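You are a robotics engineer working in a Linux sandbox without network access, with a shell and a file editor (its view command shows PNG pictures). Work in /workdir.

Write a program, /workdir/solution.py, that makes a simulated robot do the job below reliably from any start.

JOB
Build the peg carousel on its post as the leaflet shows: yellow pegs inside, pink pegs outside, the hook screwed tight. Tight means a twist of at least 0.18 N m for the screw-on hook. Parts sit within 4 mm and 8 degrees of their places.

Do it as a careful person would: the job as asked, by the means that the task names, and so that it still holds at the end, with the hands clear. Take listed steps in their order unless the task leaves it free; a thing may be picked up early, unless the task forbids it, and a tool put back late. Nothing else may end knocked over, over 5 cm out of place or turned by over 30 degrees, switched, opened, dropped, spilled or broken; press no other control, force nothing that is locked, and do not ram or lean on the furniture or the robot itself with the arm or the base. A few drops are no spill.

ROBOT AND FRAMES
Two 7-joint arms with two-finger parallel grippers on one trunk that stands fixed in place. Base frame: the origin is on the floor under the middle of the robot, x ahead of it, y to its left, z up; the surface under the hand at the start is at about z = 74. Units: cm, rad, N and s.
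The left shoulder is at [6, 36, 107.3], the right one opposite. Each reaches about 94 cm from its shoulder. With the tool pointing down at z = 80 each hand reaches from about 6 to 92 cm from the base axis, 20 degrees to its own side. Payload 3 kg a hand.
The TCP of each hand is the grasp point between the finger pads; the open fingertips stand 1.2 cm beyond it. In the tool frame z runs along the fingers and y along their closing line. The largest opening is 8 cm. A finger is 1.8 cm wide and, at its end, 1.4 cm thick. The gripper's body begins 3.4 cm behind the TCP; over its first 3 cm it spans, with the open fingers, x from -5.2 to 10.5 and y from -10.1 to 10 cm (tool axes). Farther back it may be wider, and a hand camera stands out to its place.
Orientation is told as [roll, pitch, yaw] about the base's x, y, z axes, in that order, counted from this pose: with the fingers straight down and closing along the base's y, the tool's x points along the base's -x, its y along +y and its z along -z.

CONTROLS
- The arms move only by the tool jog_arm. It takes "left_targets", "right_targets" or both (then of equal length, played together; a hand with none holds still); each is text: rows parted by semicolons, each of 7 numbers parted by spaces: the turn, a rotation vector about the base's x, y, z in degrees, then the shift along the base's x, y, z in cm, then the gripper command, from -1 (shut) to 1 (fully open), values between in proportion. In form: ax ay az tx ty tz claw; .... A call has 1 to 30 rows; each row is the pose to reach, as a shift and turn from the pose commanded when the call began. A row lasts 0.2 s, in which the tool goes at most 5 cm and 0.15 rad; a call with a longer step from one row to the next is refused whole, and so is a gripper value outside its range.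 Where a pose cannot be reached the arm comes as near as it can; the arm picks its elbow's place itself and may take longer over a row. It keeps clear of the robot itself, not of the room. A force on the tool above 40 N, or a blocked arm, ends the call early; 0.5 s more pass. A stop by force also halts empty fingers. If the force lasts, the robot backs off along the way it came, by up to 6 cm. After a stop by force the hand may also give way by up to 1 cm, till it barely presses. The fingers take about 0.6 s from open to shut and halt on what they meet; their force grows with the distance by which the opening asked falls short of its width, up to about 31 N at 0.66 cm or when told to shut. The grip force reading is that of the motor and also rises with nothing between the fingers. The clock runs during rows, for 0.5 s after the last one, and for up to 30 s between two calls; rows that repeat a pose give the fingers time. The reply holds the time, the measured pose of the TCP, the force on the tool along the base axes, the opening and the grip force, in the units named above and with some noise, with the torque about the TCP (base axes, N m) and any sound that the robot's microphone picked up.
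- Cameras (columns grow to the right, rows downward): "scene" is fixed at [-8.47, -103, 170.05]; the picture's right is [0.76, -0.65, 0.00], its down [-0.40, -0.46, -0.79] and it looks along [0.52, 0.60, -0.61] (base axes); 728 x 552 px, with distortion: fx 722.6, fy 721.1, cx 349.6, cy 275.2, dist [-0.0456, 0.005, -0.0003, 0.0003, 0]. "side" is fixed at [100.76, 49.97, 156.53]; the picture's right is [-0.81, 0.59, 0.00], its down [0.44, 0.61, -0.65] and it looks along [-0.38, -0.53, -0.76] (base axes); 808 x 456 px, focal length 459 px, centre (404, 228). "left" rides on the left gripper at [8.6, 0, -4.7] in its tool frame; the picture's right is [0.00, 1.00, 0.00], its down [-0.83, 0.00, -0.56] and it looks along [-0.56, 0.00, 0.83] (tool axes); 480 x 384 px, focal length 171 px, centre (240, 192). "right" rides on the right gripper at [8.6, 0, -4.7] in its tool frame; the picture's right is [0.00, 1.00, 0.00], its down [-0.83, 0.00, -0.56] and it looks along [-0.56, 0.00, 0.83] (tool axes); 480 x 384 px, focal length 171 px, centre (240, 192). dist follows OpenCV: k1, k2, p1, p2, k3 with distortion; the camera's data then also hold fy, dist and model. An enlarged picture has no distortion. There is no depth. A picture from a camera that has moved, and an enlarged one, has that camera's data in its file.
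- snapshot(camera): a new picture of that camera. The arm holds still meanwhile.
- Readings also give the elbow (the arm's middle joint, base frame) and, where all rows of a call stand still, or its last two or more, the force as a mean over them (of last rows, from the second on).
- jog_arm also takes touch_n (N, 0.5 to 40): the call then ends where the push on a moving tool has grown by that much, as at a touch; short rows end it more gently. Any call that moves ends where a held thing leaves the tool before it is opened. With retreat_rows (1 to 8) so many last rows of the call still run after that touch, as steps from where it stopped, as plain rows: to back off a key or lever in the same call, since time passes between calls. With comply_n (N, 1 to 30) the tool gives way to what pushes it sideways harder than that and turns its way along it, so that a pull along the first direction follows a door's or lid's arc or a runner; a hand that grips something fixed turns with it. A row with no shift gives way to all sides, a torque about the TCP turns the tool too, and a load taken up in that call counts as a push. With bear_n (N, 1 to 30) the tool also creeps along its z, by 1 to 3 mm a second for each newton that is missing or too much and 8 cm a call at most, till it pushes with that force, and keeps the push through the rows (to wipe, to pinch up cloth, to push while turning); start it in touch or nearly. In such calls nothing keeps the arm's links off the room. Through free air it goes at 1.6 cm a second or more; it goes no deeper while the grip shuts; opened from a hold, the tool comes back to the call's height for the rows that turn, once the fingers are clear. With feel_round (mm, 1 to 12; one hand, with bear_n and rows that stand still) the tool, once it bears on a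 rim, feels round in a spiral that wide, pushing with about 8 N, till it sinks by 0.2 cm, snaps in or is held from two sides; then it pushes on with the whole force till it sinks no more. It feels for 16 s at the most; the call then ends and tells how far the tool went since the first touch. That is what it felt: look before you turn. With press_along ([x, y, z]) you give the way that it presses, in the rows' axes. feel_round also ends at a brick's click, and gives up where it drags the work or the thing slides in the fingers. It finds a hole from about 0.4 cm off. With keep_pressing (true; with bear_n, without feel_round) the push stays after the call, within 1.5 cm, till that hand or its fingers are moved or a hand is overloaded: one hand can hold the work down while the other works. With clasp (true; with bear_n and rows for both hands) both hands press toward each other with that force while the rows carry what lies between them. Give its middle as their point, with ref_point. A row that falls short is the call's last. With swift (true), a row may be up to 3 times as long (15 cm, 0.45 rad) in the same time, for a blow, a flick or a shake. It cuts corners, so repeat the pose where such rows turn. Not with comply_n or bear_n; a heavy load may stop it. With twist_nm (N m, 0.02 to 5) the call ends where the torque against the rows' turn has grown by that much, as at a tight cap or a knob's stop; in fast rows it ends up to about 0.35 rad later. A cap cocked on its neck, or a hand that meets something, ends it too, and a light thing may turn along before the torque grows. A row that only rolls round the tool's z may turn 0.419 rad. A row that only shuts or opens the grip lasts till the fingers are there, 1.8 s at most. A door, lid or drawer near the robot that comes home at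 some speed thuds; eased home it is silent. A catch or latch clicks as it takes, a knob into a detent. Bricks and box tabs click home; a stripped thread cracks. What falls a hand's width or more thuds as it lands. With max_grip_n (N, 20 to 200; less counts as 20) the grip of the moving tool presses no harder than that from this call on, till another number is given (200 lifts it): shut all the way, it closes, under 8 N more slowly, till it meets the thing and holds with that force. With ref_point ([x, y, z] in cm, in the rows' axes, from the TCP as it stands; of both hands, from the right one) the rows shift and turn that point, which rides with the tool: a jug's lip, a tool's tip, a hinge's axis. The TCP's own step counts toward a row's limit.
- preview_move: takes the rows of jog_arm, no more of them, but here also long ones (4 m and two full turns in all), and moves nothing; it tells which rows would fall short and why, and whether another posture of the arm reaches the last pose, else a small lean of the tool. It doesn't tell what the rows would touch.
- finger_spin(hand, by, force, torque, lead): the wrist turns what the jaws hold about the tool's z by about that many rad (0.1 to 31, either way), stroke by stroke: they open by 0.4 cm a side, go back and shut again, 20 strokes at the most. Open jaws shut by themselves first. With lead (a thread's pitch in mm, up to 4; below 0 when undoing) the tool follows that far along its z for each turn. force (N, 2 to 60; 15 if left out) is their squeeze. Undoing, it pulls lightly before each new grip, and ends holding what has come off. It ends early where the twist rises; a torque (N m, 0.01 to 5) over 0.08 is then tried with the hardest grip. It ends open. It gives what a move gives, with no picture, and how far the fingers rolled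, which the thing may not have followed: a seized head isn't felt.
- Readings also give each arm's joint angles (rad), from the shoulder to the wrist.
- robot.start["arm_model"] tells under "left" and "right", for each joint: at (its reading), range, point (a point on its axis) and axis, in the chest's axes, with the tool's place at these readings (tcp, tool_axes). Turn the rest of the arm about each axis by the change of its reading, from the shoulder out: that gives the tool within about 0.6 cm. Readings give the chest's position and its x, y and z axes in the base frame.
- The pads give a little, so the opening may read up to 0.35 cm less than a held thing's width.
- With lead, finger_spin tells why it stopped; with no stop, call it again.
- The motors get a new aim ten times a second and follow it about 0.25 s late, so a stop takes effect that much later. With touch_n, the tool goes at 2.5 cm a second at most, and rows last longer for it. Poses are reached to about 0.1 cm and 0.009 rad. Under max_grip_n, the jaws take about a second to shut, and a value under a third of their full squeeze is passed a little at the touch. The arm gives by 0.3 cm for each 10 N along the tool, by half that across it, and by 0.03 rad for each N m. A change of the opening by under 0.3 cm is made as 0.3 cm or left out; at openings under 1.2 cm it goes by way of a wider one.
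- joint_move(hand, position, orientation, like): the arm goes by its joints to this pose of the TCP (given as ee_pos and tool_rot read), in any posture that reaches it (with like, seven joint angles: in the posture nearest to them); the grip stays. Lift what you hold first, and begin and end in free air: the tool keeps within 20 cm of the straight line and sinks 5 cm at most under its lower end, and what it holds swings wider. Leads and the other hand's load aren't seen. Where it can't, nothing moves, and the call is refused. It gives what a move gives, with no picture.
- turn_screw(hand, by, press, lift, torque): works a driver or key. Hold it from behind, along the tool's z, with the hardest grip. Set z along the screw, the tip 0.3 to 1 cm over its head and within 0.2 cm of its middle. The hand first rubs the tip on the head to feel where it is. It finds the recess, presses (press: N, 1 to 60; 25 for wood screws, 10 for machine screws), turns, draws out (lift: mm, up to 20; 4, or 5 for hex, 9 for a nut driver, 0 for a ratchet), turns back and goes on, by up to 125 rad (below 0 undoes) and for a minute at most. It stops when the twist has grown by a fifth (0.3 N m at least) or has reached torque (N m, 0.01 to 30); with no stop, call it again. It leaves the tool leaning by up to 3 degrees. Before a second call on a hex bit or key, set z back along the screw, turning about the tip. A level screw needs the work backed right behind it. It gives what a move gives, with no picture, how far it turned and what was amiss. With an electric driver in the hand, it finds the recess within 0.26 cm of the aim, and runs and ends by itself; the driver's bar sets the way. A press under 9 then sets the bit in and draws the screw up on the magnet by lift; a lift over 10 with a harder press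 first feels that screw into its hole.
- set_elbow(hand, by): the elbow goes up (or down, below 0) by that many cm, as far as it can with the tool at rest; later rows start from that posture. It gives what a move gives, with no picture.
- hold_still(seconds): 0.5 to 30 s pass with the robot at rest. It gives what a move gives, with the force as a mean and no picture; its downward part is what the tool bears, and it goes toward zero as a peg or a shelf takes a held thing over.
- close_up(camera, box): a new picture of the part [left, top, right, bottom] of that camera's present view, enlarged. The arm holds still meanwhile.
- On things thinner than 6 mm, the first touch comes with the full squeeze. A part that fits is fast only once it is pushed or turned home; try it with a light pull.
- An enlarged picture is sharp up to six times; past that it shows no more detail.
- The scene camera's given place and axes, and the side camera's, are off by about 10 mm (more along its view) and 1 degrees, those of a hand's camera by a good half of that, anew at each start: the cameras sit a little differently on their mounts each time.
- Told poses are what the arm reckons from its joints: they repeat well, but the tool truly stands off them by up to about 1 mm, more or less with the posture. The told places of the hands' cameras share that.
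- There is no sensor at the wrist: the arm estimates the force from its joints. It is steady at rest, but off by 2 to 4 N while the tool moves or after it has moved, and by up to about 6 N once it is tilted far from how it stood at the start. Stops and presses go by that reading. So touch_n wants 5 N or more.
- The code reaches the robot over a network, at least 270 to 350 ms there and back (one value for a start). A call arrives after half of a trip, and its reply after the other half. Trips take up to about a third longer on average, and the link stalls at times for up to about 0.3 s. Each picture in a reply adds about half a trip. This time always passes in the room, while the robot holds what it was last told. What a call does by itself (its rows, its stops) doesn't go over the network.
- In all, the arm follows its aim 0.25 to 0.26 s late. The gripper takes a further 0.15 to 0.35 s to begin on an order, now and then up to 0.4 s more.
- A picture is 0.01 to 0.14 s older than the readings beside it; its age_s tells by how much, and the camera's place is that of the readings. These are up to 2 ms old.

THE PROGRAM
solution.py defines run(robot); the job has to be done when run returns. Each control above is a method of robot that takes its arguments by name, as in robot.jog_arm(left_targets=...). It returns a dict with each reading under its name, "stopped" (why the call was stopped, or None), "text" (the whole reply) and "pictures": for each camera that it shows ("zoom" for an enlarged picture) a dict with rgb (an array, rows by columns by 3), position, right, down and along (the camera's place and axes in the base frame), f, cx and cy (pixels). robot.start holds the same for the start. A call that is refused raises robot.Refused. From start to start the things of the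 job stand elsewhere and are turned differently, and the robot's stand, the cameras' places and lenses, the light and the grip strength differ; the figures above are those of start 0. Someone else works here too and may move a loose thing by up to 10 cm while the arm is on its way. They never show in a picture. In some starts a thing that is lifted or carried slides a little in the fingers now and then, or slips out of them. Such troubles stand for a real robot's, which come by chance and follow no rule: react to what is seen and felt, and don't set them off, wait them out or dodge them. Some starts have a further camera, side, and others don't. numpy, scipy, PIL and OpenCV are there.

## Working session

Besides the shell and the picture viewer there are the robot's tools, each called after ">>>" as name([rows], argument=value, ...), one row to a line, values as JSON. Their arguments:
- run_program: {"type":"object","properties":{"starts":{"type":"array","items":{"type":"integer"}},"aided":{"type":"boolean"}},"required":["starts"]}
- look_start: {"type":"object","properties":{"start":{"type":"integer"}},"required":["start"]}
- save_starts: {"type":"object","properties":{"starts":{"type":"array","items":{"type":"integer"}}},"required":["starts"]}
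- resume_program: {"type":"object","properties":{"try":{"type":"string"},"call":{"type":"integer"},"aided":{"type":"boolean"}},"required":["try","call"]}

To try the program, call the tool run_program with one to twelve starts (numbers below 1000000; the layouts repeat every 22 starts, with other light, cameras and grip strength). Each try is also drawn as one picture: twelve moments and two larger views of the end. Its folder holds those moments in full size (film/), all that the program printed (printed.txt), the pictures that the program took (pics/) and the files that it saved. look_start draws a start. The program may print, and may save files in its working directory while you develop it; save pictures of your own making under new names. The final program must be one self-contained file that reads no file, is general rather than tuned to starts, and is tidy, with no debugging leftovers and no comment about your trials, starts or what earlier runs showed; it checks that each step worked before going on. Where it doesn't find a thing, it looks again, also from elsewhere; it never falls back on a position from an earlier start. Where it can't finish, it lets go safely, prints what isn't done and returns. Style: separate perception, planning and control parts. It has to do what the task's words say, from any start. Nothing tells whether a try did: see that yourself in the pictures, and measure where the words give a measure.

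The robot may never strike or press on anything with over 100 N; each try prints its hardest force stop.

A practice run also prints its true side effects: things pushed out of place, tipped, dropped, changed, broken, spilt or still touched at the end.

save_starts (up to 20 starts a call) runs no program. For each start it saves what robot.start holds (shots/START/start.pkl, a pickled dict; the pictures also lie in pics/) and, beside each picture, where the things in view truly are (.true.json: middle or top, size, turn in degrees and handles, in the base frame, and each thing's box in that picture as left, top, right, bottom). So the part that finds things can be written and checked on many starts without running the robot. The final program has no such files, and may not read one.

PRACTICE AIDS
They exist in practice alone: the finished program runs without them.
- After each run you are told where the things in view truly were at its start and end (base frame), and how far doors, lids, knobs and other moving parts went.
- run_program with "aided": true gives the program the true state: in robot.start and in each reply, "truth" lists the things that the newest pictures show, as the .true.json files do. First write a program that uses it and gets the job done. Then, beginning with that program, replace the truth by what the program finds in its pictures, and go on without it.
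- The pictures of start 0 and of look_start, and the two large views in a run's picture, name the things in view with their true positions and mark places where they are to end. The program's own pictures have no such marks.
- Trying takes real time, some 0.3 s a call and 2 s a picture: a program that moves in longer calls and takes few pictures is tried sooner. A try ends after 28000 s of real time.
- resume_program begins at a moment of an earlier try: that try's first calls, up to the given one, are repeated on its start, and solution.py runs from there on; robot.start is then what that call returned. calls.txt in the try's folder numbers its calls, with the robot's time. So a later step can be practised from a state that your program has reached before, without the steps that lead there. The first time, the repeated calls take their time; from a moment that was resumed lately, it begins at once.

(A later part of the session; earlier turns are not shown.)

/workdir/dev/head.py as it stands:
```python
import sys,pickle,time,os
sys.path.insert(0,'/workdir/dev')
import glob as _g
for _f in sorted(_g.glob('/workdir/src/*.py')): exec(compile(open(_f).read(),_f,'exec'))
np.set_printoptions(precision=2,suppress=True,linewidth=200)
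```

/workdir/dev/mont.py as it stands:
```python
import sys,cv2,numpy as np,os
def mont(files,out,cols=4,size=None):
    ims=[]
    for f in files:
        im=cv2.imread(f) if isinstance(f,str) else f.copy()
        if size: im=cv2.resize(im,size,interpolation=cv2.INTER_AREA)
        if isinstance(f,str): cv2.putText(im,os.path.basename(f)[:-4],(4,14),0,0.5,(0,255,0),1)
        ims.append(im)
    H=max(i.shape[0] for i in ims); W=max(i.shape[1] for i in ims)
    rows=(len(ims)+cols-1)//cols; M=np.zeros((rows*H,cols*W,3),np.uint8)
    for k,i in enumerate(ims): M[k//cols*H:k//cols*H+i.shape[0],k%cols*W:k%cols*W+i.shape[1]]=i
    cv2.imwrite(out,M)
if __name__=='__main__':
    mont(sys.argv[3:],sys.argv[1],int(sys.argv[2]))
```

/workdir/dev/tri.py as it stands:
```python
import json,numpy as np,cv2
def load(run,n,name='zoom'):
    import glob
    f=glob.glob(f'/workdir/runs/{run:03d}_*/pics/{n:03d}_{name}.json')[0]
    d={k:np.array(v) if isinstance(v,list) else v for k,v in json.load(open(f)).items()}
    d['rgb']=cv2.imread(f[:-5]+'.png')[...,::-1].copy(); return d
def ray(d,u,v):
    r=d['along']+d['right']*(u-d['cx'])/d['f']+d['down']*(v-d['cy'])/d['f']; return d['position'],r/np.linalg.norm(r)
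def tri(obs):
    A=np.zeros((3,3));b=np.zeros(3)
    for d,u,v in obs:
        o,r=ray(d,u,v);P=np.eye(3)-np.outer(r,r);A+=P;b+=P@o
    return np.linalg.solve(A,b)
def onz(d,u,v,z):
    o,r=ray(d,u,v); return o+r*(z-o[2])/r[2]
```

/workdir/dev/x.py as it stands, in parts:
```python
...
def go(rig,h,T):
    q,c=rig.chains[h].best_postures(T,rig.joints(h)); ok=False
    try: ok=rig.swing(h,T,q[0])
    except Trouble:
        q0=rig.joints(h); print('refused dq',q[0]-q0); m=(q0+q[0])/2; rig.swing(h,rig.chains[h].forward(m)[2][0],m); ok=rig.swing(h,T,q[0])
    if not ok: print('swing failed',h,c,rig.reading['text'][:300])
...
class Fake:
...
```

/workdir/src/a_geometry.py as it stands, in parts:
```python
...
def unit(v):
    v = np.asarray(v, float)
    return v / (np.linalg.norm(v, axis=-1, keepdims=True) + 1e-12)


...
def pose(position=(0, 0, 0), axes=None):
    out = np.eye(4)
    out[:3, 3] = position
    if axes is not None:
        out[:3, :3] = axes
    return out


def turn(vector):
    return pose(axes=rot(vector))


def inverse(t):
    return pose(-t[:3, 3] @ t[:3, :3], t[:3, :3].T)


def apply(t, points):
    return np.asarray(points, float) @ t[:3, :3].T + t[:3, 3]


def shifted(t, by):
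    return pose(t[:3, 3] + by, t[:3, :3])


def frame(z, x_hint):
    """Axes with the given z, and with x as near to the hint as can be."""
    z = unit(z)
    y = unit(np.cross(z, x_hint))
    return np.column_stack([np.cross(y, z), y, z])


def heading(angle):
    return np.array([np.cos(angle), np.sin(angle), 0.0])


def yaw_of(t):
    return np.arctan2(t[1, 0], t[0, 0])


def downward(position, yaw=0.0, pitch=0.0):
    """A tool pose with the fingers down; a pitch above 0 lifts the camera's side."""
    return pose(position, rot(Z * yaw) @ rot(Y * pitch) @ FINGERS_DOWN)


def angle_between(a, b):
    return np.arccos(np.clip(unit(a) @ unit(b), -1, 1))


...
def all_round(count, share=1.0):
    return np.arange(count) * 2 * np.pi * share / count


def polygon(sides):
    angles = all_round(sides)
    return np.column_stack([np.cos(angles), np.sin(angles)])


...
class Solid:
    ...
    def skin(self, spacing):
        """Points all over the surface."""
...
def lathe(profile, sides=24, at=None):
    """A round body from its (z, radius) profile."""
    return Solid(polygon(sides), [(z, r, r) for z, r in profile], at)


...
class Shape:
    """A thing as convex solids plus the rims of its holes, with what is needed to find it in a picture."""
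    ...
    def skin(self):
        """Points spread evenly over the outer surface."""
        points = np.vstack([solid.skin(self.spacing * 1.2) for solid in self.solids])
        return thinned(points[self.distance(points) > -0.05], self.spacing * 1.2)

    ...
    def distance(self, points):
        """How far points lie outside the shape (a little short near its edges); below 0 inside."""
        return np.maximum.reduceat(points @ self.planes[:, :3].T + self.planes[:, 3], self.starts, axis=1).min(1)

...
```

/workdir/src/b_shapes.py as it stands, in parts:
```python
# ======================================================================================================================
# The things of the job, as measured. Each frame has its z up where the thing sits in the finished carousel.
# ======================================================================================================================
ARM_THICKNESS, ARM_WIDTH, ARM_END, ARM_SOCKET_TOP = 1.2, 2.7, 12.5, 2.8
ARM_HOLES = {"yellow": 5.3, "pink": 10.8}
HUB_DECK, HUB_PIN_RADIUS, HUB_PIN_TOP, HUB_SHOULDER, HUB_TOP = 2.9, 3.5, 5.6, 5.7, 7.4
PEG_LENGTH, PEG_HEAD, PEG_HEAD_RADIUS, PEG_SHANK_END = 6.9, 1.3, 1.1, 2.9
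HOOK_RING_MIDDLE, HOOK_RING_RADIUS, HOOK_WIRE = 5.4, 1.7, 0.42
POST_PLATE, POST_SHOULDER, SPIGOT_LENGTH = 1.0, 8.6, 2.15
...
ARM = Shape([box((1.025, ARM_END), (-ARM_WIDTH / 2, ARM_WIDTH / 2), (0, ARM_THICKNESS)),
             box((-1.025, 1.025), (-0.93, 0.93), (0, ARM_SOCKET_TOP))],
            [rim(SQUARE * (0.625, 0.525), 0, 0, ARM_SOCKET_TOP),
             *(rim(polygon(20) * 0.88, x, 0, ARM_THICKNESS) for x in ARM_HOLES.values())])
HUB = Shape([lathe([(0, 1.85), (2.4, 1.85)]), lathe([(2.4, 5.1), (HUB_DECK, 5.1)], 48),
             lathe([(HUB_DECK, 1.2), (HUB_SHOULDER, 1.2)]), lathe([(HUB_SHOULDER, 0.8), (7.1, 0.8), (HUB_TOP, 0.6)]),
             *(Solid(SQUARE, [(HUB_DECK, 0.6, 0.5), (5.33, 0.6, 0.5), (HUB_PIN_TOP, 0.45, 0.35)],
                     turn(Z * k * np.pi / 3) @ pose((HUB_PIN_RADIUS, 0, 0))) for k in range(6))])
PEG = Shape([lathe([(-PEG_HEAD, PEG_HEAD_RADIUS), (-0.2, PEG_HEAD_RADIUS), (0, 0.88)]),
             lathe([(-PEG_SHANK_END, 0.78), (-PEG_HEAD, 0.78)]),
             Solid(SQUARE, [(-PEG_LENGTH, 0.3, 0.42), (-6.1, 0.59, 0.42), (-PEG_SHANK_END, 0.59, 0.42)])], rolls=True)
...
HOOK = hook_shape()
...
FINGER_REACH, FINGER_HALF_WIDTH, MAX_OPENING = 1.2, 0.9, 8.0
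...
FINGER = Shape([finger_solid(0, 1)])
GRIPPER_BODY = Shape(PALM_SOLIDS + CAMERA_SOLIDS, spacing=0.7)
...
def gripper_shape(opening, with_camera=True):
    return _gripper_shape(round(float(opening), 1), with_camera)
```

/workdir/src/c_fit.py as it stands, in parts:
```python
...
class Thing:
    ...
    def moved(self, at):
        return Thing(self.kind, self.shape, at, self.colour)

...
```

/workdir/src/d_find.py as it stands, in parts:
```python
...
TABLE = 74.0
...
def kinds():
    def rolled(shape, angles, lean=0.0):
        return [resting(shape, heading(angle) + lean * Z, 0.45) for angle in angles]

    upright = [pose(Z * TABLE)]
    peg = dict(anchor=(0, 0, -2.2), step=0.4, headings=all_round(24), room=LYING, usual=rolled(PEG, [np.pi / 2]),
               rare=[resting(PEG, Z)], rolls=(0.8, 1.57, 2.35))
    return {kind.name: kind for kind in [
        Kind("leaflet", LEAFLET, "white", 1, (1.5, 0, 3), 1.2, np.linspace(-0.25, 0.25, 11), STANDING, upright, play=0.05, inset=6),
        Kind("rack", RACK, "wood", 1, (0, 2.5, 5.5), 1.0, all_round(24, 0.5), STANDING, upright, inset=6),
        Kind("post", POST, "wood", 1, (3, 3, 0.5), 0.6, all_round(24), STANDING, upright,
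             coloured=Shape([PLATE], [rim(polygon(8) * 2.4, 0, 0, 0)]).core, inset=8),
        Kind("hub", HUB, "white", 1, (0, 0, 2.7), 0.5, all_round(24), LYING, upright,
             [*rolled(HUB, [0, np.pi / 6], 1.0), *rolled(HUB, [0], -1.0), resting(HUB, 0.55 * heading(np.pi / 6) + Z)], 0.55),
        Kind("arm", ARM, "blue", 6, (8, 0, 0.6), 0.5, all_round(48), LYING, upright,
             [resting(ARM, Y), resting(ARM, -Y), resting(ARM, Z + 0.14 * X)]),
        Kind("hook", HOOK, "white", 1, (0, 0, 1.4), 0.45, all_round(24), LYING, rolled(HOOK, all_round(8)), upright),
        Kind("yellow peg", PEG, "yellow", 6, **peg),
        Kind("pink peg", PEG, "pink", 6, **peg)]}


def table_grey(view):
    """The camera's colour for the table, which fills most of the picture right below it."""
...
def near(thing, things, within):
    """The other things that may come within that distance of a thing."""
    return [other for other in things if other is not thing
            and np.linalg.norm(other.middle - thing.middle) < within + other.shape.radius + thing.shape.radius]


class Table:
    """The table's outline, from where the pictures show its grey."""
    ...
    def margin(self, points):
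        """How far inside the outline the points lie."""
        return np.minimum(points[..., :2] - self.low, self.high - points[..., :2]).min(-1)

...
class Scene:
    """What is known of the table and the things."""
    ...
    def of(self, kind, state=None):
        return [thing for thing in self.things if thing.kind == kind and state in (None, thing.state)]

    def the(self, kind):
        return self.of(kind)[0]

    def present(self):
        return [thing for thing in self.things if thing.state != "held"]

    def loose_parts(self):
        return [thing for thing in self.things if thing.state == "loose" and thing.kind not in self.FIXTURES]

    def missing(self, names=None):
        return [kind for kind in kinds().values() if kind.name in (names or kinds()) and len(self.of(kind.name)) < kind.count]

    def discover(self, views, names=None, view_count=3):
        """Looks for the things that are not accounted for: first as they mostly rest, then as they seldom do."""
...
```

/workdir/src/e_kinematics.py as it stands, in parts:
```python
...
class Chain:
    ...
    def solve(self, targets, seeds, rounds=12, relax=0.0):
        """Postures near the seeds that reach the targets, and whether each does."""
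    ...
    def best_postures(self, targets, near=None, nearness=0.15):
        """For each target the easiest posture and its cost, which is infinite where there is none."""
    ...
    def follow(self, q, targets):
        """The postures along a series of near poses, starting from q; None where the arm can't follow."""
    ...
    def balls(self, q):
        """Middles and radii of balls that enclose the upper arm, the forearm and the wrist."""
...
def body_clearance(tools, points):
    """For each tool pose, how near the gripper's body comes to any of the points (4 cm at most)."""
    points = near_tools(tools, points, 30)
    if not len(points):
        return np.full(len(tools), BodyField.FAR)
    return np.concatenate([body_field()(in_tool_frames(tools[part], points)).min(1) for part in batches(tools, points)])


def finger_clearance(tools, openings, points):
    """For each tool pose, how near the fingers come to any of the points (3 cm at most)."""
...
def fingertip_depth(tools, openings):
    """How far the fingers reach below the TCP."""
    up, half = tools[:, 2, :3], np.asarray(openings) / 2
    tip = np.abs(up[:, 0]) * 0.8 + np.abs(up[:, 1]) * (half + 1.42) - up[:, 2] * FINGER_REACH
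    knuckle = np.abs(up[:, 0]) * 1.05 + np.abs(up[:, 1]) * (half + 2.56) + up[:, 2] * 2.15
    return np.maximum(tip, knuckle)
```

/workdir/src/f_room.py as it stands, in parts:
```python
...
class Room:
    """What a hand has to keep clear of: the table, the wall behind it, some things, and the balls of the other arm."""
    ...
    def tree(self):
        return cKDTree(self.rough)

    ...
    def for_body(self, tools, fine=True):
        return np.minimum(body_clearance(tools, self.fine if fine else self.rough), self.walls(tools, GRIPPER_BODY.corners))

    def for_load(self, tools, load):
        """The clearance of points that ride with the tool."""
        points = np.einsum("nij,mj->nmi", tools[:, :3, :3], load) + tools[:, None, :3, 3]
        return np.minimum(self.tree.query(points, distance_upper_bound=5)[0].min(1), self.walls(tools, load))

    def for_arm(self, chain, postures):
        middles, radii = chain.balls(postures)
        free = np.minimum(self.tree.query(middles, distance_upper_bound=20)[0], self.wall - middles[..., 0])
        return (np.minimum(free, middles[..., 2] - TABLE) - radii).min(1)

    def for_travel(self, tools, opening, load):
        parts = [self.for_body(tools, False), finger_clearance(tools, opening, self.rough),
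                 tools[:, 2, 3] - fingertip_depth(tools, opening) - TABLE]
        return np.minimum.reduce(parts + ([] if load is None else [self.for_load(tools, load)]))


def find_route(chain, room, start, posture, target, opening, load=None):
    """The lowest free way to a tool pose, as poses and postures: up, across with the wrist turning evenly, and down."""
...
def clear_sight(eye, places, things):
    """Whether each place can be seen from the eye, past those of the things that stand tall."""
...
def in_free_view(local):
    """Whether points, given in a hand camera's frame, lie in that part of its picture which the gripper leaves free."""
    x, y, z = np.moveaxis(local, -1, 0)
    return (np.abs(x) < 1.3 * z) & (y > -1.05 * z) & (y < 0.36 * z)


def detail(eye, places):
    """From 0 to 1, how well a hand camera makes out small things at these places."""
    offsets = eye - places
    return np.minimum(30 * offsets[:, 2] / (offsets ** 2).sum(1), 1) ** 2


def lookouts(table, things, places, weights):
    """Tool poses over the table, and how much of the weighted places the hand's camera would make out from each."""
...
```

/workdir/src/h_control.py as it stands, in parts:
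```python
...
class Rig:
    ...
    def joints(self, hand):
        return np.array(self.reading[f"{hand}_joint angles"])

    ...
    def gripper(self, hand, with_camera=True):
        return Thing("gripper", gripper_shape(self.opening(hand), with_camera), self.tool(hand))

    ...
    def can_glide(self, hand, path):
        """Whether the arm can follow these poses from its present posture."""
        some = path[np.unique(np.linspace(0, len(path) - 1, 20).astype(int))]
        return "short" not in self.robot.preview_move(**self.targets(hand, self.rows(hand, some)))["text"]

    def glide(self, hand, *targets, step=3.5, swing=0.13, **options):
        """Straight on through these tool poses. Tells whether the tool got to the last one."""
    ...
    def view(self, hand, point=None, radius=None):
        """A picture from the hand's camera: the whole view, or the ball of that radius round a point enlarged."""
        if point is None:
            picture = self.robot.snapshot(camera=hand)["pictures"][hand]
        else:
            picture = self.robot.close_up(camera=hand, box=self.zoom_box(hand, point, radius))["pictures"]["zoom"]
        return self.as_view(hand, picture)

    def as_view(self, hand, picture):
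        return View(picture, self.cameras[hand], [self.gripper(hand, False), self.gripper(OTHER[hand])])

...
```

```bash
cd /workdir; ls runs/019_start10/pics; python3 dev/mont.py /tmp/m.png 3 runs/019_start{10,20,1}/pics/*[1-9]_left.png runs/019_start{10,20,1}/pics/*[1-9]_right.png
```

```text
000_left.json
000_left.png
000_right.json
000_right.png
000_scene.json
000_scene.png
000_side.json
000_side.png
005_left.json
005_left.png
006_right.json
006_right.png
```

View /tmp/m.png

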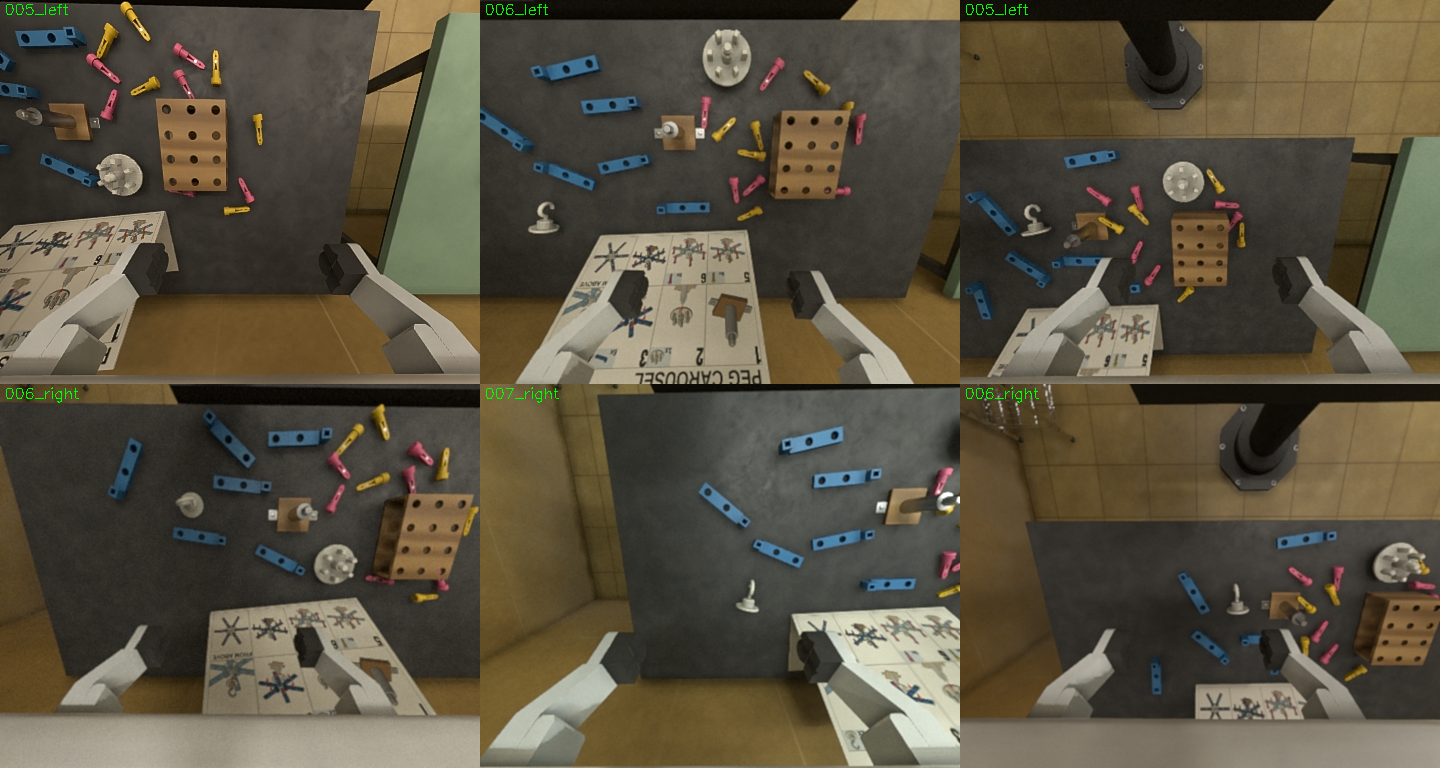

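```bash
cd /workdir
cat > src/g_plan.py <<'EOF'


# ======================================================================================================================
# Planning, part 3: how each part gets from where it lies to its place
# ======================================================================================================================

@dataclass(eq=False)
class Site:
    """A place to grip a part. The jaws close along a given line of the part, or else along any line across its z."""
    point: tuple
    width: float
    cost: float
    closing: np.ndarray = None
    rise: float = 0.0


SITES = {
    PEG: [Site((0, 0, -2.75), 1.56, 0.0), Site((0, 0, -3.1), 1.56, 0.15), Site((0, 0, -0.65), 2.2, 0.1),
          Site((0, 0, -4.3), 1.1, 0.35), Site((0, 0, -PEG_LENGTH / 2), PEG_LENGTH, 0.4, Z)],
    ARM: [*(Site((x, 0, 0.6), ARM_WIDTH, cost, Y) for x, cost in ((4, 0.0), (5.5, 0.1), (7.5, 0.3), (9.5, 0.5), (11.4, 0.8))),
          *(Site((x, 0, 0.6), ARM_THICKNESS, 0.2, Z) for x in (3.2, 8, 11.4)),
          Site((0, 0, 1.9), 1.86, 0.5, Y), Site((0, 0, 2.1), 2.05, 0.7, X, 0.55)],
    HUB: [Site((0, 0, 6.5), 1.6, 0.0, rise=0.5), Site((0, 0, 1.1), 3.7, 0.2)],
    HOOK: [Site((0, 0, 1.9), 3.0, 0.0), Site((0, 0, HOOK_RING_MIDDLE + HOOK_RING_RADIUS), 2 * HOOK_WIRE, 0.2, Y, -0.3),
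           Site((0, 0, 0.25), 5.8, 0.5), Site((0, 0, 3.5), 2 * HOOK_WIRE, 0.5, Y)],
}


@dataclass
class Fitting:
    """How parts of one kind go on their carrier: the places there, how far they slide on, and the most lean of the hand."""
    carrier: str
    places: list
    entry: float
    spins: np.ndarray
    lean: float


def peg_fitting(colour):
    return Fitting("arm", [pose((ARM_HOLES[colour], 0, ARM_THICKNESS + PEG_HEAD))], PEG_LENGTH - PEG_HEAD, all_round(24), 0.55)


FITTINGS = {
    "hub": Fitting("post", [pose(Z * POST_SHOULDER) @ turn(Z * np.pi / 6)], SPIGOT_LENGTH, all_round(6), 0.85),
    "arm": Fitting("hub", [turn(Z * angle) @ pose((HUB_PIN_RADIUS, 0, HUB_DECK)) for angle in all_round(6)],
                   HUB_PIN_TOP - HUB_DECK, np.zeros(1), 0.85),
    "hook": Fitting("hub", [pose(Z * HOOK_CAUGHT)], HUB_TOP - HOOK_CAUGHT, all_round(24), 0.15),
    "yellow peg": peg_fitting("yellow"),
    "pink peg": peg_fitting("pink"),
}
FINISHED_CAROUSEL = Shape([lathe([(7.0, 16.5), (14.5, 16.5)], 16)], spacing=0.8)
HOVER, LET_GO, STAND_OFF, STROKE = 1.5, 1.4, 6.0, np.pi


@dataclass
class Hold:
    """A part in a hand; `grip` is the tool's pose in the part's frame."""
    hand: str
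    part: Thing
    site: Site
    grip: np.ndarray


@dataclass
class Pick:
    """A tool pose at a part on the table, with the jaws' opening and the shift by which the hand comes and goes."""
    hold: Hold
    tool: np.ndarray
    opening: float
    way: np.ndarray
    cost: float

    @property
    def hover(self):
        return shifted(self.tool, self.way)


@dataclass
class Seat:
    """A free place on a carrier, in its frame, and the tool's pose once the part is in it."""
    carrier: Thing
    place: np.ndarray
    tool: np.ndarray
    cost: float


def closing_lines(site, at, headings):
    """The lines along which the jaws may close on a site of a part at that pose, each with a cost."""
    axis = at[:3, 2]
    if site.closing is not None:
        line = at[:3, :3] @ site.closing
        return [(unit(line * (1, 1, abs(line[2]) > 0.25)), 0.0)] if abs(line[2]) < 0.6 else []
    if abs(axis[2]) > 0.95:
        return [(at[:3, :3] @ heading(angle), 0.0) for angle in headings]
    return [(rot(axis * roll) @ unit(np.cross(axis, Z)), 2 * abs(roll)) for roll in (0, -0.17, 0.17)]


def grips_on(shape, at, floor, headings=all_round(12, 0.5)):
    """Ways to grip a part at that pose with the fingertips over a floor, as (cost, site, tool pose)."""
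    grips = []
    for site in SITES[shape]:
        point = apply(at, site.point)
        for (line, cost), side, pitch in itertools.product(closing_lines(site, at, headings), (1, -1), np.radians(range(-45, 46, 15))):
            y = side * line
            z = rot(y * pitch) @ unit(y * y[2] - Z)
            tool = pose(point, np.column_stack([np.cross(y, z), y, z]))
            rise = max(site.rise, floor + 0.15 + fingertip_depth(tool[None], site.width + 1.2)[0] - point[2])
            if FINGER_REACH * np.cos(pitch) + 0.8 * abs(np.sin(pitch)) - rise > 0.25:
                grips.append((site.cost + cost + 0.3 * abs(pitch) + 0.8 * pitch ** 2, site, shifted(tool, Z * rise)))
    if not grips:
        return []
    pinched = finger_clearance(np.array([tool for _, _, tool in grips]), [site.width for _, site, _ in grips], apply(at, shape.skin))
    return sorted((grip for grip, free in zip(grips, pinched) if free > -0.25), key=lambda grip: grip[0])


def along(tools, ways, shares):
    """Each tool pose at these shares of its way, as one list."""
    out = np.repeat(tools, len(shares), axis=0)
    out[:, :3, 3] += (np.broadcast_to(ways, (len(tools), 3))[:, None] * np.reshape(shares, (-1, 1))).reshape(-1, 3)
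    return out


def least(values, count):
    """The least of each run of values, where they make up `count` equal runs."""
    return values.reshape(count, -1).min(1)


def finger_skin(opening):
    one = FINGER.skin + Y * opening / 2
    return np.vstack([one, one * (1, -1, 1)])


class Planner:
    """Plans among some things as they stand now. The hand that isn't working is taken to be parked."""

    def __init__(self, rig, scene, things=None):
        self.rig, self.scene, self.chains = rig, scene, rig.chains
        self.things = scene.present() if things is None else things
        self.wall = scene.table.high[0] + 1 if scene.table else 200.0
        self.memory = {}

    def remembered(self, key, work):
        if key not in self.memory:
            self.memory[key] = work()
        return self.memory[key]

    def room(self, hand, *without):
        def work():
            chain, other = self.chains[OTHER[hand]], Thing("gripper", gripper_shape(MAX_OPENING), PARKED[OTHER[hand]])
            things = [thing for thing in self.things if thing not in without]
            return Room([other, *things], self.wall, chain.balls(chain.best_postures(other.at)[0]))

        return self.remembered((hand, *(thing for thing in without if thing in self.things)), work)

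    def route(self, hand, target, opening, hold):
        """From where the hand is now, past the other arm as that stands now."""
        rig, other = self.rig, OTHER[hand]
        things, load = [*self.things, rig.gripper(other)], None
        if hold and hold.hand == hand:
            load = apply(inverse(hold.grip), hold.part.shape.rough_skin)
        elif hold:
            things.append(hold.part.moved(rig.tool(other) @ inverse(hold.grip)))
        room = Room(things, self.wall, self.chains[other].balls(rig.joints(other)))
        return find_route(self.chains[hand], room, rig.tool(hand), rig.joints(hand), target, opening, load)

    def strain(self, hand, tools, ways, room):
        """How awkward it is for the arm to be at each tool pose and a way off it; infinite where it can't be."""
        chain = self.chains[hand]
        costs = np.full(len(tools), np.inf)
        ways = np.broadcast_to(ways, (len(tools), 3))
        index = np.flatnonzero(np.linalg.norm(tools[:, :3, 3] - 20.7 * tools[:, :3, 2] - chain.points[0], axis=1) < 81)
        if len(index):
            postures, cost = chain.best_postures(tools[index])
            lifted, reached = chain.solve(along(tools[index], ways[index], [1]), postures)
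            free = np.minimum(room.for_arm(chain, postures), room.for_arm(chain, lifted)) > 0.5
            costs[index] = np.where(reached & free, np.maximum(cost, chain.strain(lifted)[0]), np.inf)
        return costs

    # Looking

    def lookout(self, hands, places, weights, earlier=()):
        """A hand, and a pose from which it sees much of these places, turned unlike the earlier poses."""
        tools, gains = lookouts(self.scene.table, self.things, places, weights)
        for tool in earlier:
            gains = gains * np.minimum(0.1 + (1 - tools[:, :3, 1] @ tool[:3, 1]), 1)
        options = []
        for hand in hands:
            reach = np.linalg.norm(tools[:, :2, 3] - self.chains[hand].points[0, :2], axis=1)
            index = np.argsort(-gains * (reach < 80) * (reach > 25))[:150]
            index = index[self.room(hand).for_travel(tools[index], MAX_OPENING, None) > 2.5]
            merits = gains[index] / (1 + self.strain(hand, tools[index], Z, self.room(hand)))
            options += [(merit, hand, tools[k]) for merit, k in zip(merits, index) if merit > 0]
        return max(options, key=lambda option: option[0])[1:] if options else None

    # Picking

    def lifts_freely(self, part, way):
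        """Whether the part can leave along a way without catching on what it doesn't stand in already."""
        for other in near(part, self.things, 2):
            points = other.skin()
            points = points[np.linalg.norm(points - part.middle, axis=1) < part.shape.radius + np.linalg.norm(way)]
            if len(points):
                gaps = [part.distance(points - share * way).min() for share in np.linspace(0, 1, 12)]
                if gaps[0] > -0.35 and min(gaps) < min(gaps[0], 0) - 0.25 and not self.scene.stands_in(part, other):
                    return False
        return True

    def access(self, hand, part, sites, tools, ways):
        """For each grip, the best opening for coming in along its way, and a cost for how tight that is."""
        room, count = self.room(hand, part), len(tools)
        passing = along(tools, ways, (0, 0.12, 0.3, 0.55, 1))
        widths = np.array([site.width for site in sites])
        body = least(np.minimum(room.for_body(passing), body_clearance(passing, part.skin()) + 0.4), count)
        plays = np.minimum(np.array([[0.9], [0.55], [0.3]]), (MAX_OPENING - widths) / 2)
        fingers = np.array([np.minimum(least(finger_clearance(passing, np.repeat(widths + 2 * play, 5), room.fine), count), play)
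                            for play in plays])
        best = fingers.argmax(0), np.arange(count)
        free = (body > 0.45) & (fingers[best] > 0.15) & (finger_clearance(tools, widths, room.fine) > -0.05)
        tightness = 0.4 * np.maximum(1.5 - body, 0) + 1.2 * np.maximum(0.55 - fingers[best], 0)
        return widths + 2 * plays[best], np.where(free, tightness, np.inf)

    def picks(self, part, grips, hands=HANDS):
        """Those of the grips that a hand can take the part by, the best first."""
        options = [(cost, site, tool, Z * 7) for cost, site, tool in grips]
        options += [(cost + 0.3, site, tool, -12 * tool[:3, 2]) for cost, site, tool in grips if tool[2, 2] > -0.9]
        options = [option for option in options
                   if self.remembered((part, *option[3].round()), lambda: self.lifts_freely(part, option[3]))]
        picks = []
        for hand in hands if options else ():
            costs, sites, tools, ways = (np.array(column) for column in zip(*options))
            costs = costs + self.strain(hand, tools, ways, self.room(hand, part))
            index = np.flatnonzero(costs < 3.5)
            if len(index):
                openings, tightness = self.access(hand, part, sites[index], tools[index], ways[index])
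                picks += [Pick(Hold(hand, part, sites[k], inverse(part.at) @ tools[k]), tools[k], opening, ways[k], costs[k] + tight)
                          for k, opening, tight in zip(index, openings, tightness) if np.isfinite(tight)]
        return sorted(picks, key=lambda pick: pick.cost)

    def graded_picks(self, part, grade):
        """The picks by plain (0), less plain (1) or awkward (2) grips."""
        def work():
            low, high = ((-1, 0.3), (0.3, 0.7), (0.7, 9))[grade]
            grips = self.remembered(part, lambda: grips_on(part.shape, part.at, TABLE))
            return self.picks(part, [grip for grip in grips if low < grip[0] <= high])

        return self.remembered((part, grade), work)

    def repick(self, pick):
        """The like pick once the part has been seen anew."""
        part = pick.hold.part
        grips = [(cost + 2 * gap(tool, pick.tool)[1], site, tool) for cost, site, tool in grips_on(part.shape, part.at, TABLE)
                 if site is pick.hold.site and gap(tool, pick.tool)[1] < 0.35]
        return next(iter(self.picks(part, grips, [pick.hold.hand])), None)

    def best_pick(self, parts, onward, grades=(0, 1, 2)):
        """A good pick of one of the parts, counting in the cost of going on with it."""
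        best, least_cost = None, np.inf
        for grade, part in itertools.product(grades, parts):
            if least_cost < 0.9 + 0.5 * grade:
                break
            for pick in self.graded_picks(part, grade):
                cost = pick.cost + onward(pick.hold) if pick.cost < least_cost else np.inf
                if cost < least_cost:
                    best, least_cost = pick, cost
        return best

    # Mounting

    def free_places(self, kind):
        fitting, taken = FITTINGS[kind], [part.at[:3, 3] for part in self.scene.of(kind, "mounted")]
        return [(carrier, place) for carrier in self.scene.carriers(fitting.carrier) for place in fitting.places
                if all(np.linalg.norm((carrier.at @ place)[:3, 3] - other) > 2 for other in taken)]

    def seats(self, hold):
        """For each free place that the hand can put the part in as it holds it, the best way; the easiest first."""
        def work():
            options = [(carrier, place @ turn(Z * spin), k) for k, (carrier, place) in enumerate(self.free_places(hold.part.kind))
                       for spin in fitting.spins]
            tools = np.array([carrier.at @ place @ hold.grip for carrier, place, _ in options])
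            passing = along(tools, Z * (fitting.entry + HOVER), (0, 0.3, 1))
            body = least(room.for_body(passing), len(tools))
            fingers = finger_clearance(tools, hold.site.width + LET_GO, room.fine)
            costs = np.where((body > 0.7) & (fingers > 0.05), 0.3 * np.maximum(2.2 - body, 0) + lean, np.inf)
            free = np.isfinite(costs)
            costs[free] += self.strain(hold.hand, tools[free], Z * (fitting.entry + HOVER + 2), room)
            best = {}
            for k in np.argsort(costs)[:(costs < 4).sum()]:
                carrier, place, number = options[k]
                if number not in best and (hold.part.shape is not HOOK or self.can_screw(hold.hand, tools[k])):
                    best[number] = Seat(carrier, place, tools[k], costs[k])
            return list(best.values())

        fitting, room = FITTINGS[hold.part.kind], self.room(hold.hand, hold.part)
        lean = angle_between(hold.grip[:3, 2], -Z)
        if lean > fitting.lean or not self.free_places(hold.part.kind):
            return []
        return self.remembered((hold.hand, hold.part.kind, *hold.grip.round(1).ravel()), work)

    def can_screw(self, hand, tool):
        """Whether the wrist has a whole stroke clockwise left, and a little more."""
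        chain = self.chains[hand]
        stroke = [pose(tool[:3, 3], rot(-Z * angle) @ tool[:3, :3]) for angle in np.linspace(0, STROKE + 0.3, 12)]
        postures = chain.follow(chain.best_postures(tool)[0][0], stroke)
        return postures is not None and abs(np.ptp(postures[:, 6]) - STROKE - 0.3) < 0.4

    # Handing over

    def mounting_holds(self, hand, part):
        """Holds in which the hand could mount the part, with their costs."""
        def work():
            floor = -PEG_HEAD if part.shape is PEG else -0.2
            holds = [(cost, Hold(hand, part, site, grip)) for cost, site, grip in grips_on(part.shape, np.eye(4), floor, [np.pi / 2])]
            return [(cost + self.seats(hold)[0].cost, hold) for cost, hold in holds if self.seats(hold)]

        return self.remembered((hand, part.kind), work)

    def takeovers(self, hold):
        """Holds in which the other hand can take the part out of this one and mount it, with their costs."""
        def work():
            options = [(cost, Hold(other.hand, hold.part, other.site, turn(Z * spin) @ other.grip))
                       for cost, other in self.mounting_holds(OTHER[hold.hand], hold.part)
                       for spin in (all_round(24) if other.site.closing is None else [0])]
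            if not options:
                return []
            tools = np.array([inverse(hold.grip) @ other.grip for _, other in options])
            openings = np.repeat([other.site.width + LET_GO for _, other in options], 4)
            fingers = np.vstack([finger_skin(hold.site.width), finger_skin(hold.site.width + LET_GO)])
            giver = np.vstack([GRIPPER_BODY.rough_skin, fingers])
            body, tips = np.inf, np.inf
            for ways in (-STAND_OFF * tools[:, :3, 2], STAND_OFF * Z):
                passing = along(tools, ways, (0, 0.2, 0.5, 1))
                body = np.minimum(body, least(body_clearance(passing, giver), len(tools)))
                tips = np.minimum(tips, least(finger_clearance(passing, openings, giver), len(tools)))
            tightness = 0.4 * np.maximum(2.5 - body, 0) + np.maximum(0.6 - tips, 0) + 0.05 * (1 - np.abs(tools[:, 1, 1]))
            fit_for = (body > 0.9) & (tips > 0.25)
            return sorted(((cost + tight, other) for (cost, other), tight, good in zip(options, tightness, fit_for) if good),
                          key=lambda option: option[0])

        return self.remembered((hold.hand, hold.part, *hold.grip.round(1).ravel()), work)

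    def meeting(self, hold, other):
        """A pose of the part, low over the table and away from its edges, at which both hands can be on it; and a cost."""
        sides = hold.grip[:3, 2] - other.grip[:3, 2]
        both = hold.grip[:3, 2] + other.grip[:3, 2] + 0.01 * hold.grip[:3, 0]
        middle = pose((hold.grip[:3, 3] + other.grip[:3, 3]) / 2, frame(sides, both))
        toward = -np.pi / 2 if hold.hand == "left" else np.pi / 2
        turns = np.array([pose(axes=frame(heading(toward + swing), -Z) @ rot(Z * tilt)) @ inverse(middle)
                          for swing in (0, -0.45, 0.45, -0.9, 0.9) for tilt in all_round(16)])
        turns = turns[np.maximum((turns @ hold.grip)[:, 2, 2], (turns @ other.grip)[:, 2, 2]) < 0.1 - 0.4 * np.linalg.norm(both)]
        places = self.scene.table.places(5, 6)
        places = places[np.abs(places[:, 1]) < 42]
        places = (places + Z * (TABLE + np.array([9, 13, 18, 24, 30]))[:, None, None]).reshape(-1, 3)
        reach = np.max([np.linalg.norm(places - chain.points[0], axis=1) for chain in self.chains.values()], axis=0)
        off_post = np.linalg.norm((places - self.scene.the("post").middle)[:, :2], axis=1)
        risks = 0.03 * (places[:, 2] - TABLE) + 0.08 * np.maximum(18 - self.scene.table.margin(places), 0) + 0.4 * (off_post < 19)
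        risks += 0.03 * np.maximum(reach - 75, 0)
        best = (np.inf, None)
        for batch in np.array_split(np.argsort(risks)[:(reach < 98).sum()], 16):
            if len(batch) and len(turns) and risks[batch[0]] + 0.5 < best[0]:
                ats = along(np.tile(turns, (len(batch), 1, 1)), np.repeat(places[batch], len(turns), axis=0), [1])
                costs = self.meeting_costs(hold, other, ats) + np.repeat(risks[batch], len(turns))
                best = min(best, (costs.min(), ats[costs.argmin()]), key=lambda option: option[0])
        return best

    def meeting_costs(self, hold, other, ats):
        room = Room(self.things, self.wall, (np.empty((1, 0, 3)), np.empty(0)))
        costs = np.where(room.for_load(ats, hold.part.shape.core) > 3, 0.0, np.inf)
        for each, share in itertools.product((hold, other), (0, 1)):
            free = np.flatnonzero(np.isfinite(costs))
            if len(free):
                tools = ats[free] @ each.grip @ pose(-Z * STAND_OFF * share)
                costs[free] += np.where(room.for_body(tools, False) > 2.5, 0, np.inf)
        for each in (hold, other):
            free = np.flatnonzero(np.isfinite(costs))
            tools = ats[free] @ each.grip
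            costs[free] += self.strain(each.hand, tools, -STAND_OFF * tools[:, :3, 2], room)
        return costs

    def handover(self, hold):
        """The other hand's hold and the part's pose at the meeting."""
        for _, other in self.takeovers(hold)[:3]:
            cost, at = self.meeting(hold, other)
            if cost < 6:
                return other, at
        return None

    def cost_to_mount(self, hold):
        """Directly, or else by way of the other hand."""
        if self.seats(hold):
            return self.seats(hold)[0].cost
        upright = hold.part.at[2, 2] > 0.9 and hold.part.shape in (ARM, HUB)
        return self.takeovers(hold)[0][0] if not upright and self.takeovers(hold) else np.inf

    # Moving things aside

    def when_finished(self, things):
        """A planner for these things with the whole carousel standing among them."""
        fixed = [thing for thing in things if thing.state != "mounted"]
        return Planner(self.rig, self.scene, [*fixed, Thing("carousel", FINISHED_CAROUSEL, self.scene.the("post").at)])

    def would_be_trapped(self):
        """The loose parts that the finished carousel would keep the hands from."""
        parts, post = self.scene.loose_parts(), self.scene.the("post")
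        later = self.when_finished([thing for thing in self.things if thing not in parts])
        distances = {part: np.linalg.norm((part.skin() - post.middle)[:, :2], axis=1).min() for part in parts if part.shape is not HUB}

        def trapped(part):
            return not any(pick.way[2] == 7 and pick.cost < 1.6 for grade in (0, 1) for pick in later.graded_picks(part, grade))

        return [part for part in sorted(distances, key=distances.get) if distances[part] < 15 or distances[part] < 27 and trapped(part)]

    def blocker(self, parts):
        """A pick of a loose part that lies in the way of one of these."""
        loose = self.scene.loose_parts()
        pairs = [(other.distance(part.skin()).min(), part, other) for part in parts for other in near(part, loose, 10)]
        pairs = [pair for pair in sorted(pairs, key=lambda pair: pair[0]) if pair[0] < (10 if pair[2].shape in (HUB, HOOK) else 3.5)]
        return self.best_pick(list(dict.fromkeys(other for _, _, other in pairs)), lambda hold: 0)

    def laying(self, hold):
        """The part's pose at rest on the table, over the origin, in which the hand stands most upright."""
        kind = kinds()[hold.part.kind]
        spins = all_round(24) if kind.shape is PEG else [0]
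        usual = [rest @ turn(Z * spin) for rest in kind.usual for spin in spins]
        options = [(rest, (rest @ hold.grip)[2, 2] + cost) for rests, cost in ((usual, 0), (kind.rare, 0.4)) for rest in rests]
        return min(options, key=lambda option: option[1])[0]

    def takers(self, part):
        """For each hand, the share of the free places that a part of this kind can get to once that hand picks it up."""
        counts = {}
        for hand in HANDS:
            mounter = OTHER[hand] if part.shape.rolls else hand
            if self.free_places(part.kind):
                counts[hand] = max((len(self.seats(hold)) for _, hold in self.mounting_holds(mounter, part)), default=0)
            else:
                counts[hand] = np.linalg.norm(self.chains[mounter].points[0] - self.scene.the("post").middle) ** -3
        return {hand: count / max(*counts.values(), 1e-9) for hand, count in counts.items()}

    def spot(self, hold):
        """A pick in reverse: where to lay the part so that it is out of the way and easy to go on with."""
        hand, part, post = hold.hand, hold.part, self.scene.the("post")
        room, rest = self.room(hand), self.laying(hold)
        places = self.scene.table.places(2.5, part.shape.radius + 2) + Z * (TABLE + 1)
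        free = room.tree.query(places)[0] - part.shape.radius
        off_post = np.linalg.norm((places - post.middle)[:, :2], axis=1) - part.shape.radius
        reach = {each: np.linalg.norm((places - self.chains[each].points[0])[:, :2], axis=1) for each in HANDS}
        effort = {each: np.maximum(far - 64, 0) ** 2 / 200 + np.maximum(34 - far, 0) ** 2 / 50 for each, far in reach.items()}
        later = np.min([effort[each] + 2 * (1 - share) for each, share in self.takers(part).items()], axis=0)
        tall = [thing.distance(places) for thing in self.things if thing.middle[2] > TABLE + 2.2]
        costs = 0.5 * effort[hand] + np.minimum(later, 3) + 0.008 * np.linalg.norm(places - self.rig.tool(hand)[:3, 3], axis=1)
        costs += 0.25 * np.maximum(3.5 - free, 0) + 0.08 * np.maximum(8 - np.min(tall, axis=0), 0) + 0.05 * np.maximum(23 - off_post, 0)
        costs += 0.05 * np.maximum(12 - self.scene.table.margin(places), 0)
        costs[(free < 1.0) | (off_post < 17.5) | (reach[hand] > 82) | (places[:, 0] > self.scene.the("leaflet").at[0, 3] - 4)] = np.inf
        fallback = None
        for _ in range(10):
            if np.isinf(costs.min()):
                break
            place = places[costs.argmin()]
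            costs[np.linalg.norm(places - place, axis=1) < 4] += 0.5
            costs[costs.argmin() if costs.min() < 0 else np.linalg.norm(places - place, axis=1).argmin()] = np.inf
            for lay in self.lays(hold, [pose(place * (1, 1, 0)) @ turn(Z * yaw) @ rest for yaw in all_round(12)])[:4]:
                fallback = fallback or lay
                if self.can_go_on(part.moved(lay.tool @ inverse(hold.grip))):
                    return lay
        return fallback

    def lays(self, hold, ats):
        """The ways to lay the part down at these poses, the best first."""
        tools, room = np.array(ats) @ hold.grip, self.room(hold.hand)
        tools[:, 2, 3] = np.maximum(tools[:, 2, 3] + 0.05, TABLE + 0.15 + fingertip_depth(tools, hold.site.width + LET_GO))
        opening = min(hold.site.width + LET_GO, MAX_OPENING)
        passing = along(tools, Z * 7, (0, 0.3, 1))
        body, fingers = least(room.for_body(passing), len(tools)), finger_clearance(tools, opening, room.fine)
        costs = self.strain(hold.hand, tools, Z * 7, room) + 0.3 * np.maximum(2.5 - body, 0) + 0.5 * np.maximum(1.5 - fingers, 0)
        return [Pick(hold, tools[k], opening, Z * 7, costs[k]) for k in np.argsort(costs) if costs[k] < 3.5 and body[k] > 0.6 < fingers[k]]

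    def can_go_on(self, part):
        """Whether a part that lies so can be mounted, or, before its turn, be picked up beside the finished carousel."""
        if self.free_places(part.kind):
            return self.best_pick([part], self.cost_to_mount, (0, 1)) is not None
        later = self.remembered("later", lambda: self.when_finished(self.things))
        takers = self.takers(part)
        return any(pick.way[2] == 7 and takers[pick.hold.hand] > 0.5 for pick in later.graded_picks(part, 0))
EOF
sed -i 's/^HOOK_RING_MIDDLE, HOOK_RING_RADIUS, HOOK_WIRE = 5.4, 1.7, 0.42/HOOK_RING_MIDDLE, HOOK_RING_RADIUS, HOOK_WIRE, HOOK_CAUGHT, HOOK_PITCH = 5.4, 1.7, 0.42, 6.5, 0.25/' src/b_shapes.py
python3 - <<'EOF'
p='/workdir/src/d_find.py'; s=open(p).read()
s=s.replace('''    def missing(self, names=None):''','''    def carriers(self, kind):
        """The things of that kind that further parts can be put on."""
        return self.of(kind, None if kind in self.FIXTURES else "mounted")

    @staticmethod
    def stands_in(part, other):
        """Whether the part is upright in a hole of the other thing, or on a pin of it."""
        return part.at[2, 2] > 0.95 and part.middle[2] > TABLE + 3 and (other.kind in ("rack", "post") or other.state == "mounted")

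    def missing(self, names=None):''')
open(p,'w').write(s)
EOF
cat > solution.py <<'EOF'
exec(open('/workdir/dev/x.py').read())
def run(robot):
    rig=Rig(robot); S=Scene()
    def travel(h,T):
        r=Planner(rig,S).route(h,T,8.0,None)
        if r is None: print('no route',h,T[:3,3]); return False
        if not rig.can_glide(h,r[0]): print('cannot glide',h,T[:3,3]); go(rig,h,T); return True
        if not rig.glide(h,*r[0]): print('fell short',h,T[:3,3],gap(rig.tool(h),T),rig.stopped)
        return True
    vs=[('start',h,rig.as_view(h,robot.start['pictures'][h])) for h in HANDS]
    ST={'left':downward((55,20,112),0,.25),'right':downward((55,-34,112),0,.25)}
    for h in sorted(HANDS,key=lambda h:abs(rig.tool(h)[1,3]+7)): travel(h,ST[h])
    vs+=[('station',h,rig.view(h)) for h in HANDS]
    for a,h,v in vs[2:]: rig.cameras[h].grey=table_grey(v)
    wide=[v for a,h,v in vs]; S.table=Table(wide); S.discover(wide,S.FIXTURES,1)
    print(S.table.low,S.table.high,*[' %s %.0f,%.0f,%.0f'%(t.kind[0],*t.at[:2,3],np.degrees(yaw_of(t.at))) for t in S.things])
    if not S.missing(S.FIXTURES):
        places=S.table.places(2.5,0)+Z*(TABLE+.8); post=S.the('post')
        w=1/(1+(np.linalg.norm((places-post.middle)*(1.6,1,0),axis=1)/48)**6)*(S.the('rack').distance(places+Z*4.8)>0)*(places[:,0]<S.the('leaflet').at[0,3]+3)
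        for h in HANDS:
            travel(OTHER[h],PARKED[OTHER[h]]); used=[]
            for k in range(3):
                _,T=Planner(rig,S).lookout([h],places,w,used); used.append(T); travel(h,T); v=rig.view(h); vs.append(('close',h,v))
                w=w*(1-.8*detail(v.eye,places)*clear_sight(v.eye,places,S.things)*in_free_view(apply(inverse(v.at),places)))
            ring=post.at[:3,3]+Z*10.9+polygon(8)@np.eye(2,3)*1.5
            _,T=Planner(rig,S).lookout([h],ring,np.ones(8)); travel(h,T); vs.append(('post',h,rig.view(h,post.middle,7.5)))
    n=[n for n in range(22) if np.allclose(Fake(n).start['left_ee_pos'],robot.start['left_ee_pos'],atol=.2)][0]
    pickle.dump([(a,h,dict(rgb=v.rgb,position=v.told[:3,3],right=v.told[:3,0],down=v.told[:3,1],along=v.told[:3,2],f=v.f,cx=v.centre[0],cy=v.centre[1]),[b.at for b in v.blockers]) for a,h,v in vs],open('/workdir/data/survey_%d.pkl'%n,'wb'))
EOF
rm data/wide*; python3 -c "exec(open('solution.py').read())"
```

```text
(no output)
```

>>> run_program(starts=[0,10])

```text
start 0: the program ran to its end; ended at 63 s after 34 calls; force stops 0; side effects: none; picture: runs/020_start0/film.png
truly, at the start (base frame, cm): carousel hub middle [46.0, 14.9, 77.7], turned -71.0 degrees; carousel arm middle [58.8, -22.2, 75.4], turned 120.0 degrees; carousel arm middle [50.6, -37.9, 75.4], turned -92.0 degrees; carousel arm middle [75.6, -19.2, 75.4], turned -79.0 degrees; carousel arm middle [85.7, -52.7, 75.4], turned -55.0 degrees; carousel arm middle [71.7, -38.9, 75.4], turned 104.0 degrees; carousel arm middle [46.5, -11.7, 75.4], turned -175.0 degrees; swivel peg middle [50.8, 3.7, 74.8], turned -8.0 degrees; swivel peg middle [56.1, 5.1, 74.8], turned -170.0 degrees; swivel peg middle [63.2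, -2.2, 74.8], turned 109.0 degrees; swivel peg middle [57.2, -6.6, 74.8], turned -180.0 degrees; swivel peg middle [79.9, -4.8, 74.8], turned 101.0 degrees; swivel peg middle [82.0, -15.6, 74.8], turned 140.0 degrees; swivel peg middle [74.5, -4.4, 74.9], turned 5.0 degrees; swivel peg middle [79.8, 25.9, 74.8], turned 148.0 degrees; swivel peg middle [69.8, -16.2, 74.9], turned -33.0 degrees
truly, at the end (base frame, cm): carousel hub middle [46.0, 14.9, 77.7], turned -71.0 degrees; carousel arm middle [58.8, -22.2, 75.4], turned 120.0 degrees; carousel arm middle [50.6, -37.9, 75.4], turned -92.0 degrees; carousel arm middle [75.6, -19.2, 75.4], turned -79.0 degrees; carousel arm middle [85.7, -52.7, 75.4], turned -55.0 degrees; carousel arm middle [71.7, -38.9, 75.4], turned 104.0 degrees; carousel arm middle [46.5, -11.7, 75.4], turned -175.0 degrees; swivel peg middle [50.8, 3.7, 74.8], turned -8.0 degrees; swivel peg middle [56.1, 5.1, 74.8], turned -170.0 degrees; swivel peg middle [63.2, -2.2, 74.8], turned 109.0 degrees; swivel peg middle [57.2, -6.6, 74.8], turned -180.0 degrees; swivel peg middle [79.9, -4.8, 74.8], turned 101.0 degrees; swivel peg middle [82.0, -15.6, 74.8], turned 140.0 degrees; swivel peg middle [74.5, -4.4, 74.9], turned 5.0 degrees; swivel peg middle [79.8, 25.9, 74.8], turned 148.0 degrees; swivel peg middle [69.8, -16.2, 74.9], turned -33.0 degrees
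[ 40. -85.] [112.  55.]  l 90,-19,2  r 69,16,180  p 64,-16,180
cannot glide left [ 60.53 -22.   101.64]
cannot glide left [53.43 -8.57 90.64]

start 10: the program ran to its end; ended at 5 s after 6 calls; force stops 0; side effects: none; picture: runs/020_start10/film.png
truly, at the start (base frame, cm): carousel hub middle [55.3, -8.9, 77.7], turned -6.0 degrees; carousel arm middle [27.1, -35.9, 75.4], turned 49.0 degrees; carousel arm middle [33.3, -60.5, 75.4], turned 152.0 degrees; carousel arm middle [48.5, -43.8, 75.4], turned -99.0 degrees; carousel arm middle [54.4, -22.8, 75.4], turned -116.0 degrees; carousel arm middle [36.3, -33.1, 75.4], turned -96.0 degrees; carousel arm middle [26.4, -20.4, 75.4], turned -88.0 degrees; swivel peg middle [23.5, -1.7, 74.8], turned -53.0 degrees; swivel peg middle [64.7, 19.5, 74.8], turned 4.0 degrees; swivel peg middle [27.0, -8.9, 74.8], turned -130.0 degrees; swivel peg middle [44.2, 24.6, 74.8], turned -81.0 degrees; swivel peg middle [31.4, 14.6, 74.8], turned 90.0 degrees; swivel peg middle [35.5, -1.7, 74.8], turned -159.0 degrees; swivel peg middle [59.6, 4.9, 74.8], turned 174.0 degrees; swivel peg middle [32.1, -9.9, 74.8], turned -40.0 degrees; swivel peg middle [39.1, -9.9, 74.8], turned 65.0 degrees
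truly, at the end (base frame, cm): carousel hub middle [55.3, -8.9, 77.7], turned -6.0 degrees; carousel arm middle [27.1, -35.9, 75.4], turned 49.0 degrees; carousel arm middle [33.3, -60.5, 75.4], turned 152.0 degrees; carousel arm middle [48.5, -43.8, 75.4], turned -99.0 degrees; carousel arm middle [54.4, -22.8, 75.4], turned -116.0 degrees; carousel arm middle [36.3, -33.1, 75.4], turned -96.0 degrees; carousel arm middle [26.4, -20.4, 75.4], turned -88.0 degrees; swivel peg middle [23.5, -1.7, 74.8], turned -53.0 degrees; swivel peg middle [64.7, 19.5, 74.8], turned 4.0 degrees; swivel peg middle [27.0, -8.9, 74.8], turned -130.0 degrees; swivel peg middle [44.2, 24.6, 74.8], turned -81.0 degrees; swivel peg middle [31.4, 14.6, 74.8], turned 90.0 degrees; swivel peg middle [35.5, -1.7, 74.8], turned -159.0 degrees; swivel peg middle [59.6, 4.9, 74.8], turned 174.0 degrees; swivel peg middle [32.1, -9.9, 74.8], turned -40.0 degrees; swivel peg middle [39.1, -9.9, 74.8], turned 65.0 degrees
[ 25. -88.] [92.  6.]  l 68,-21,6
```

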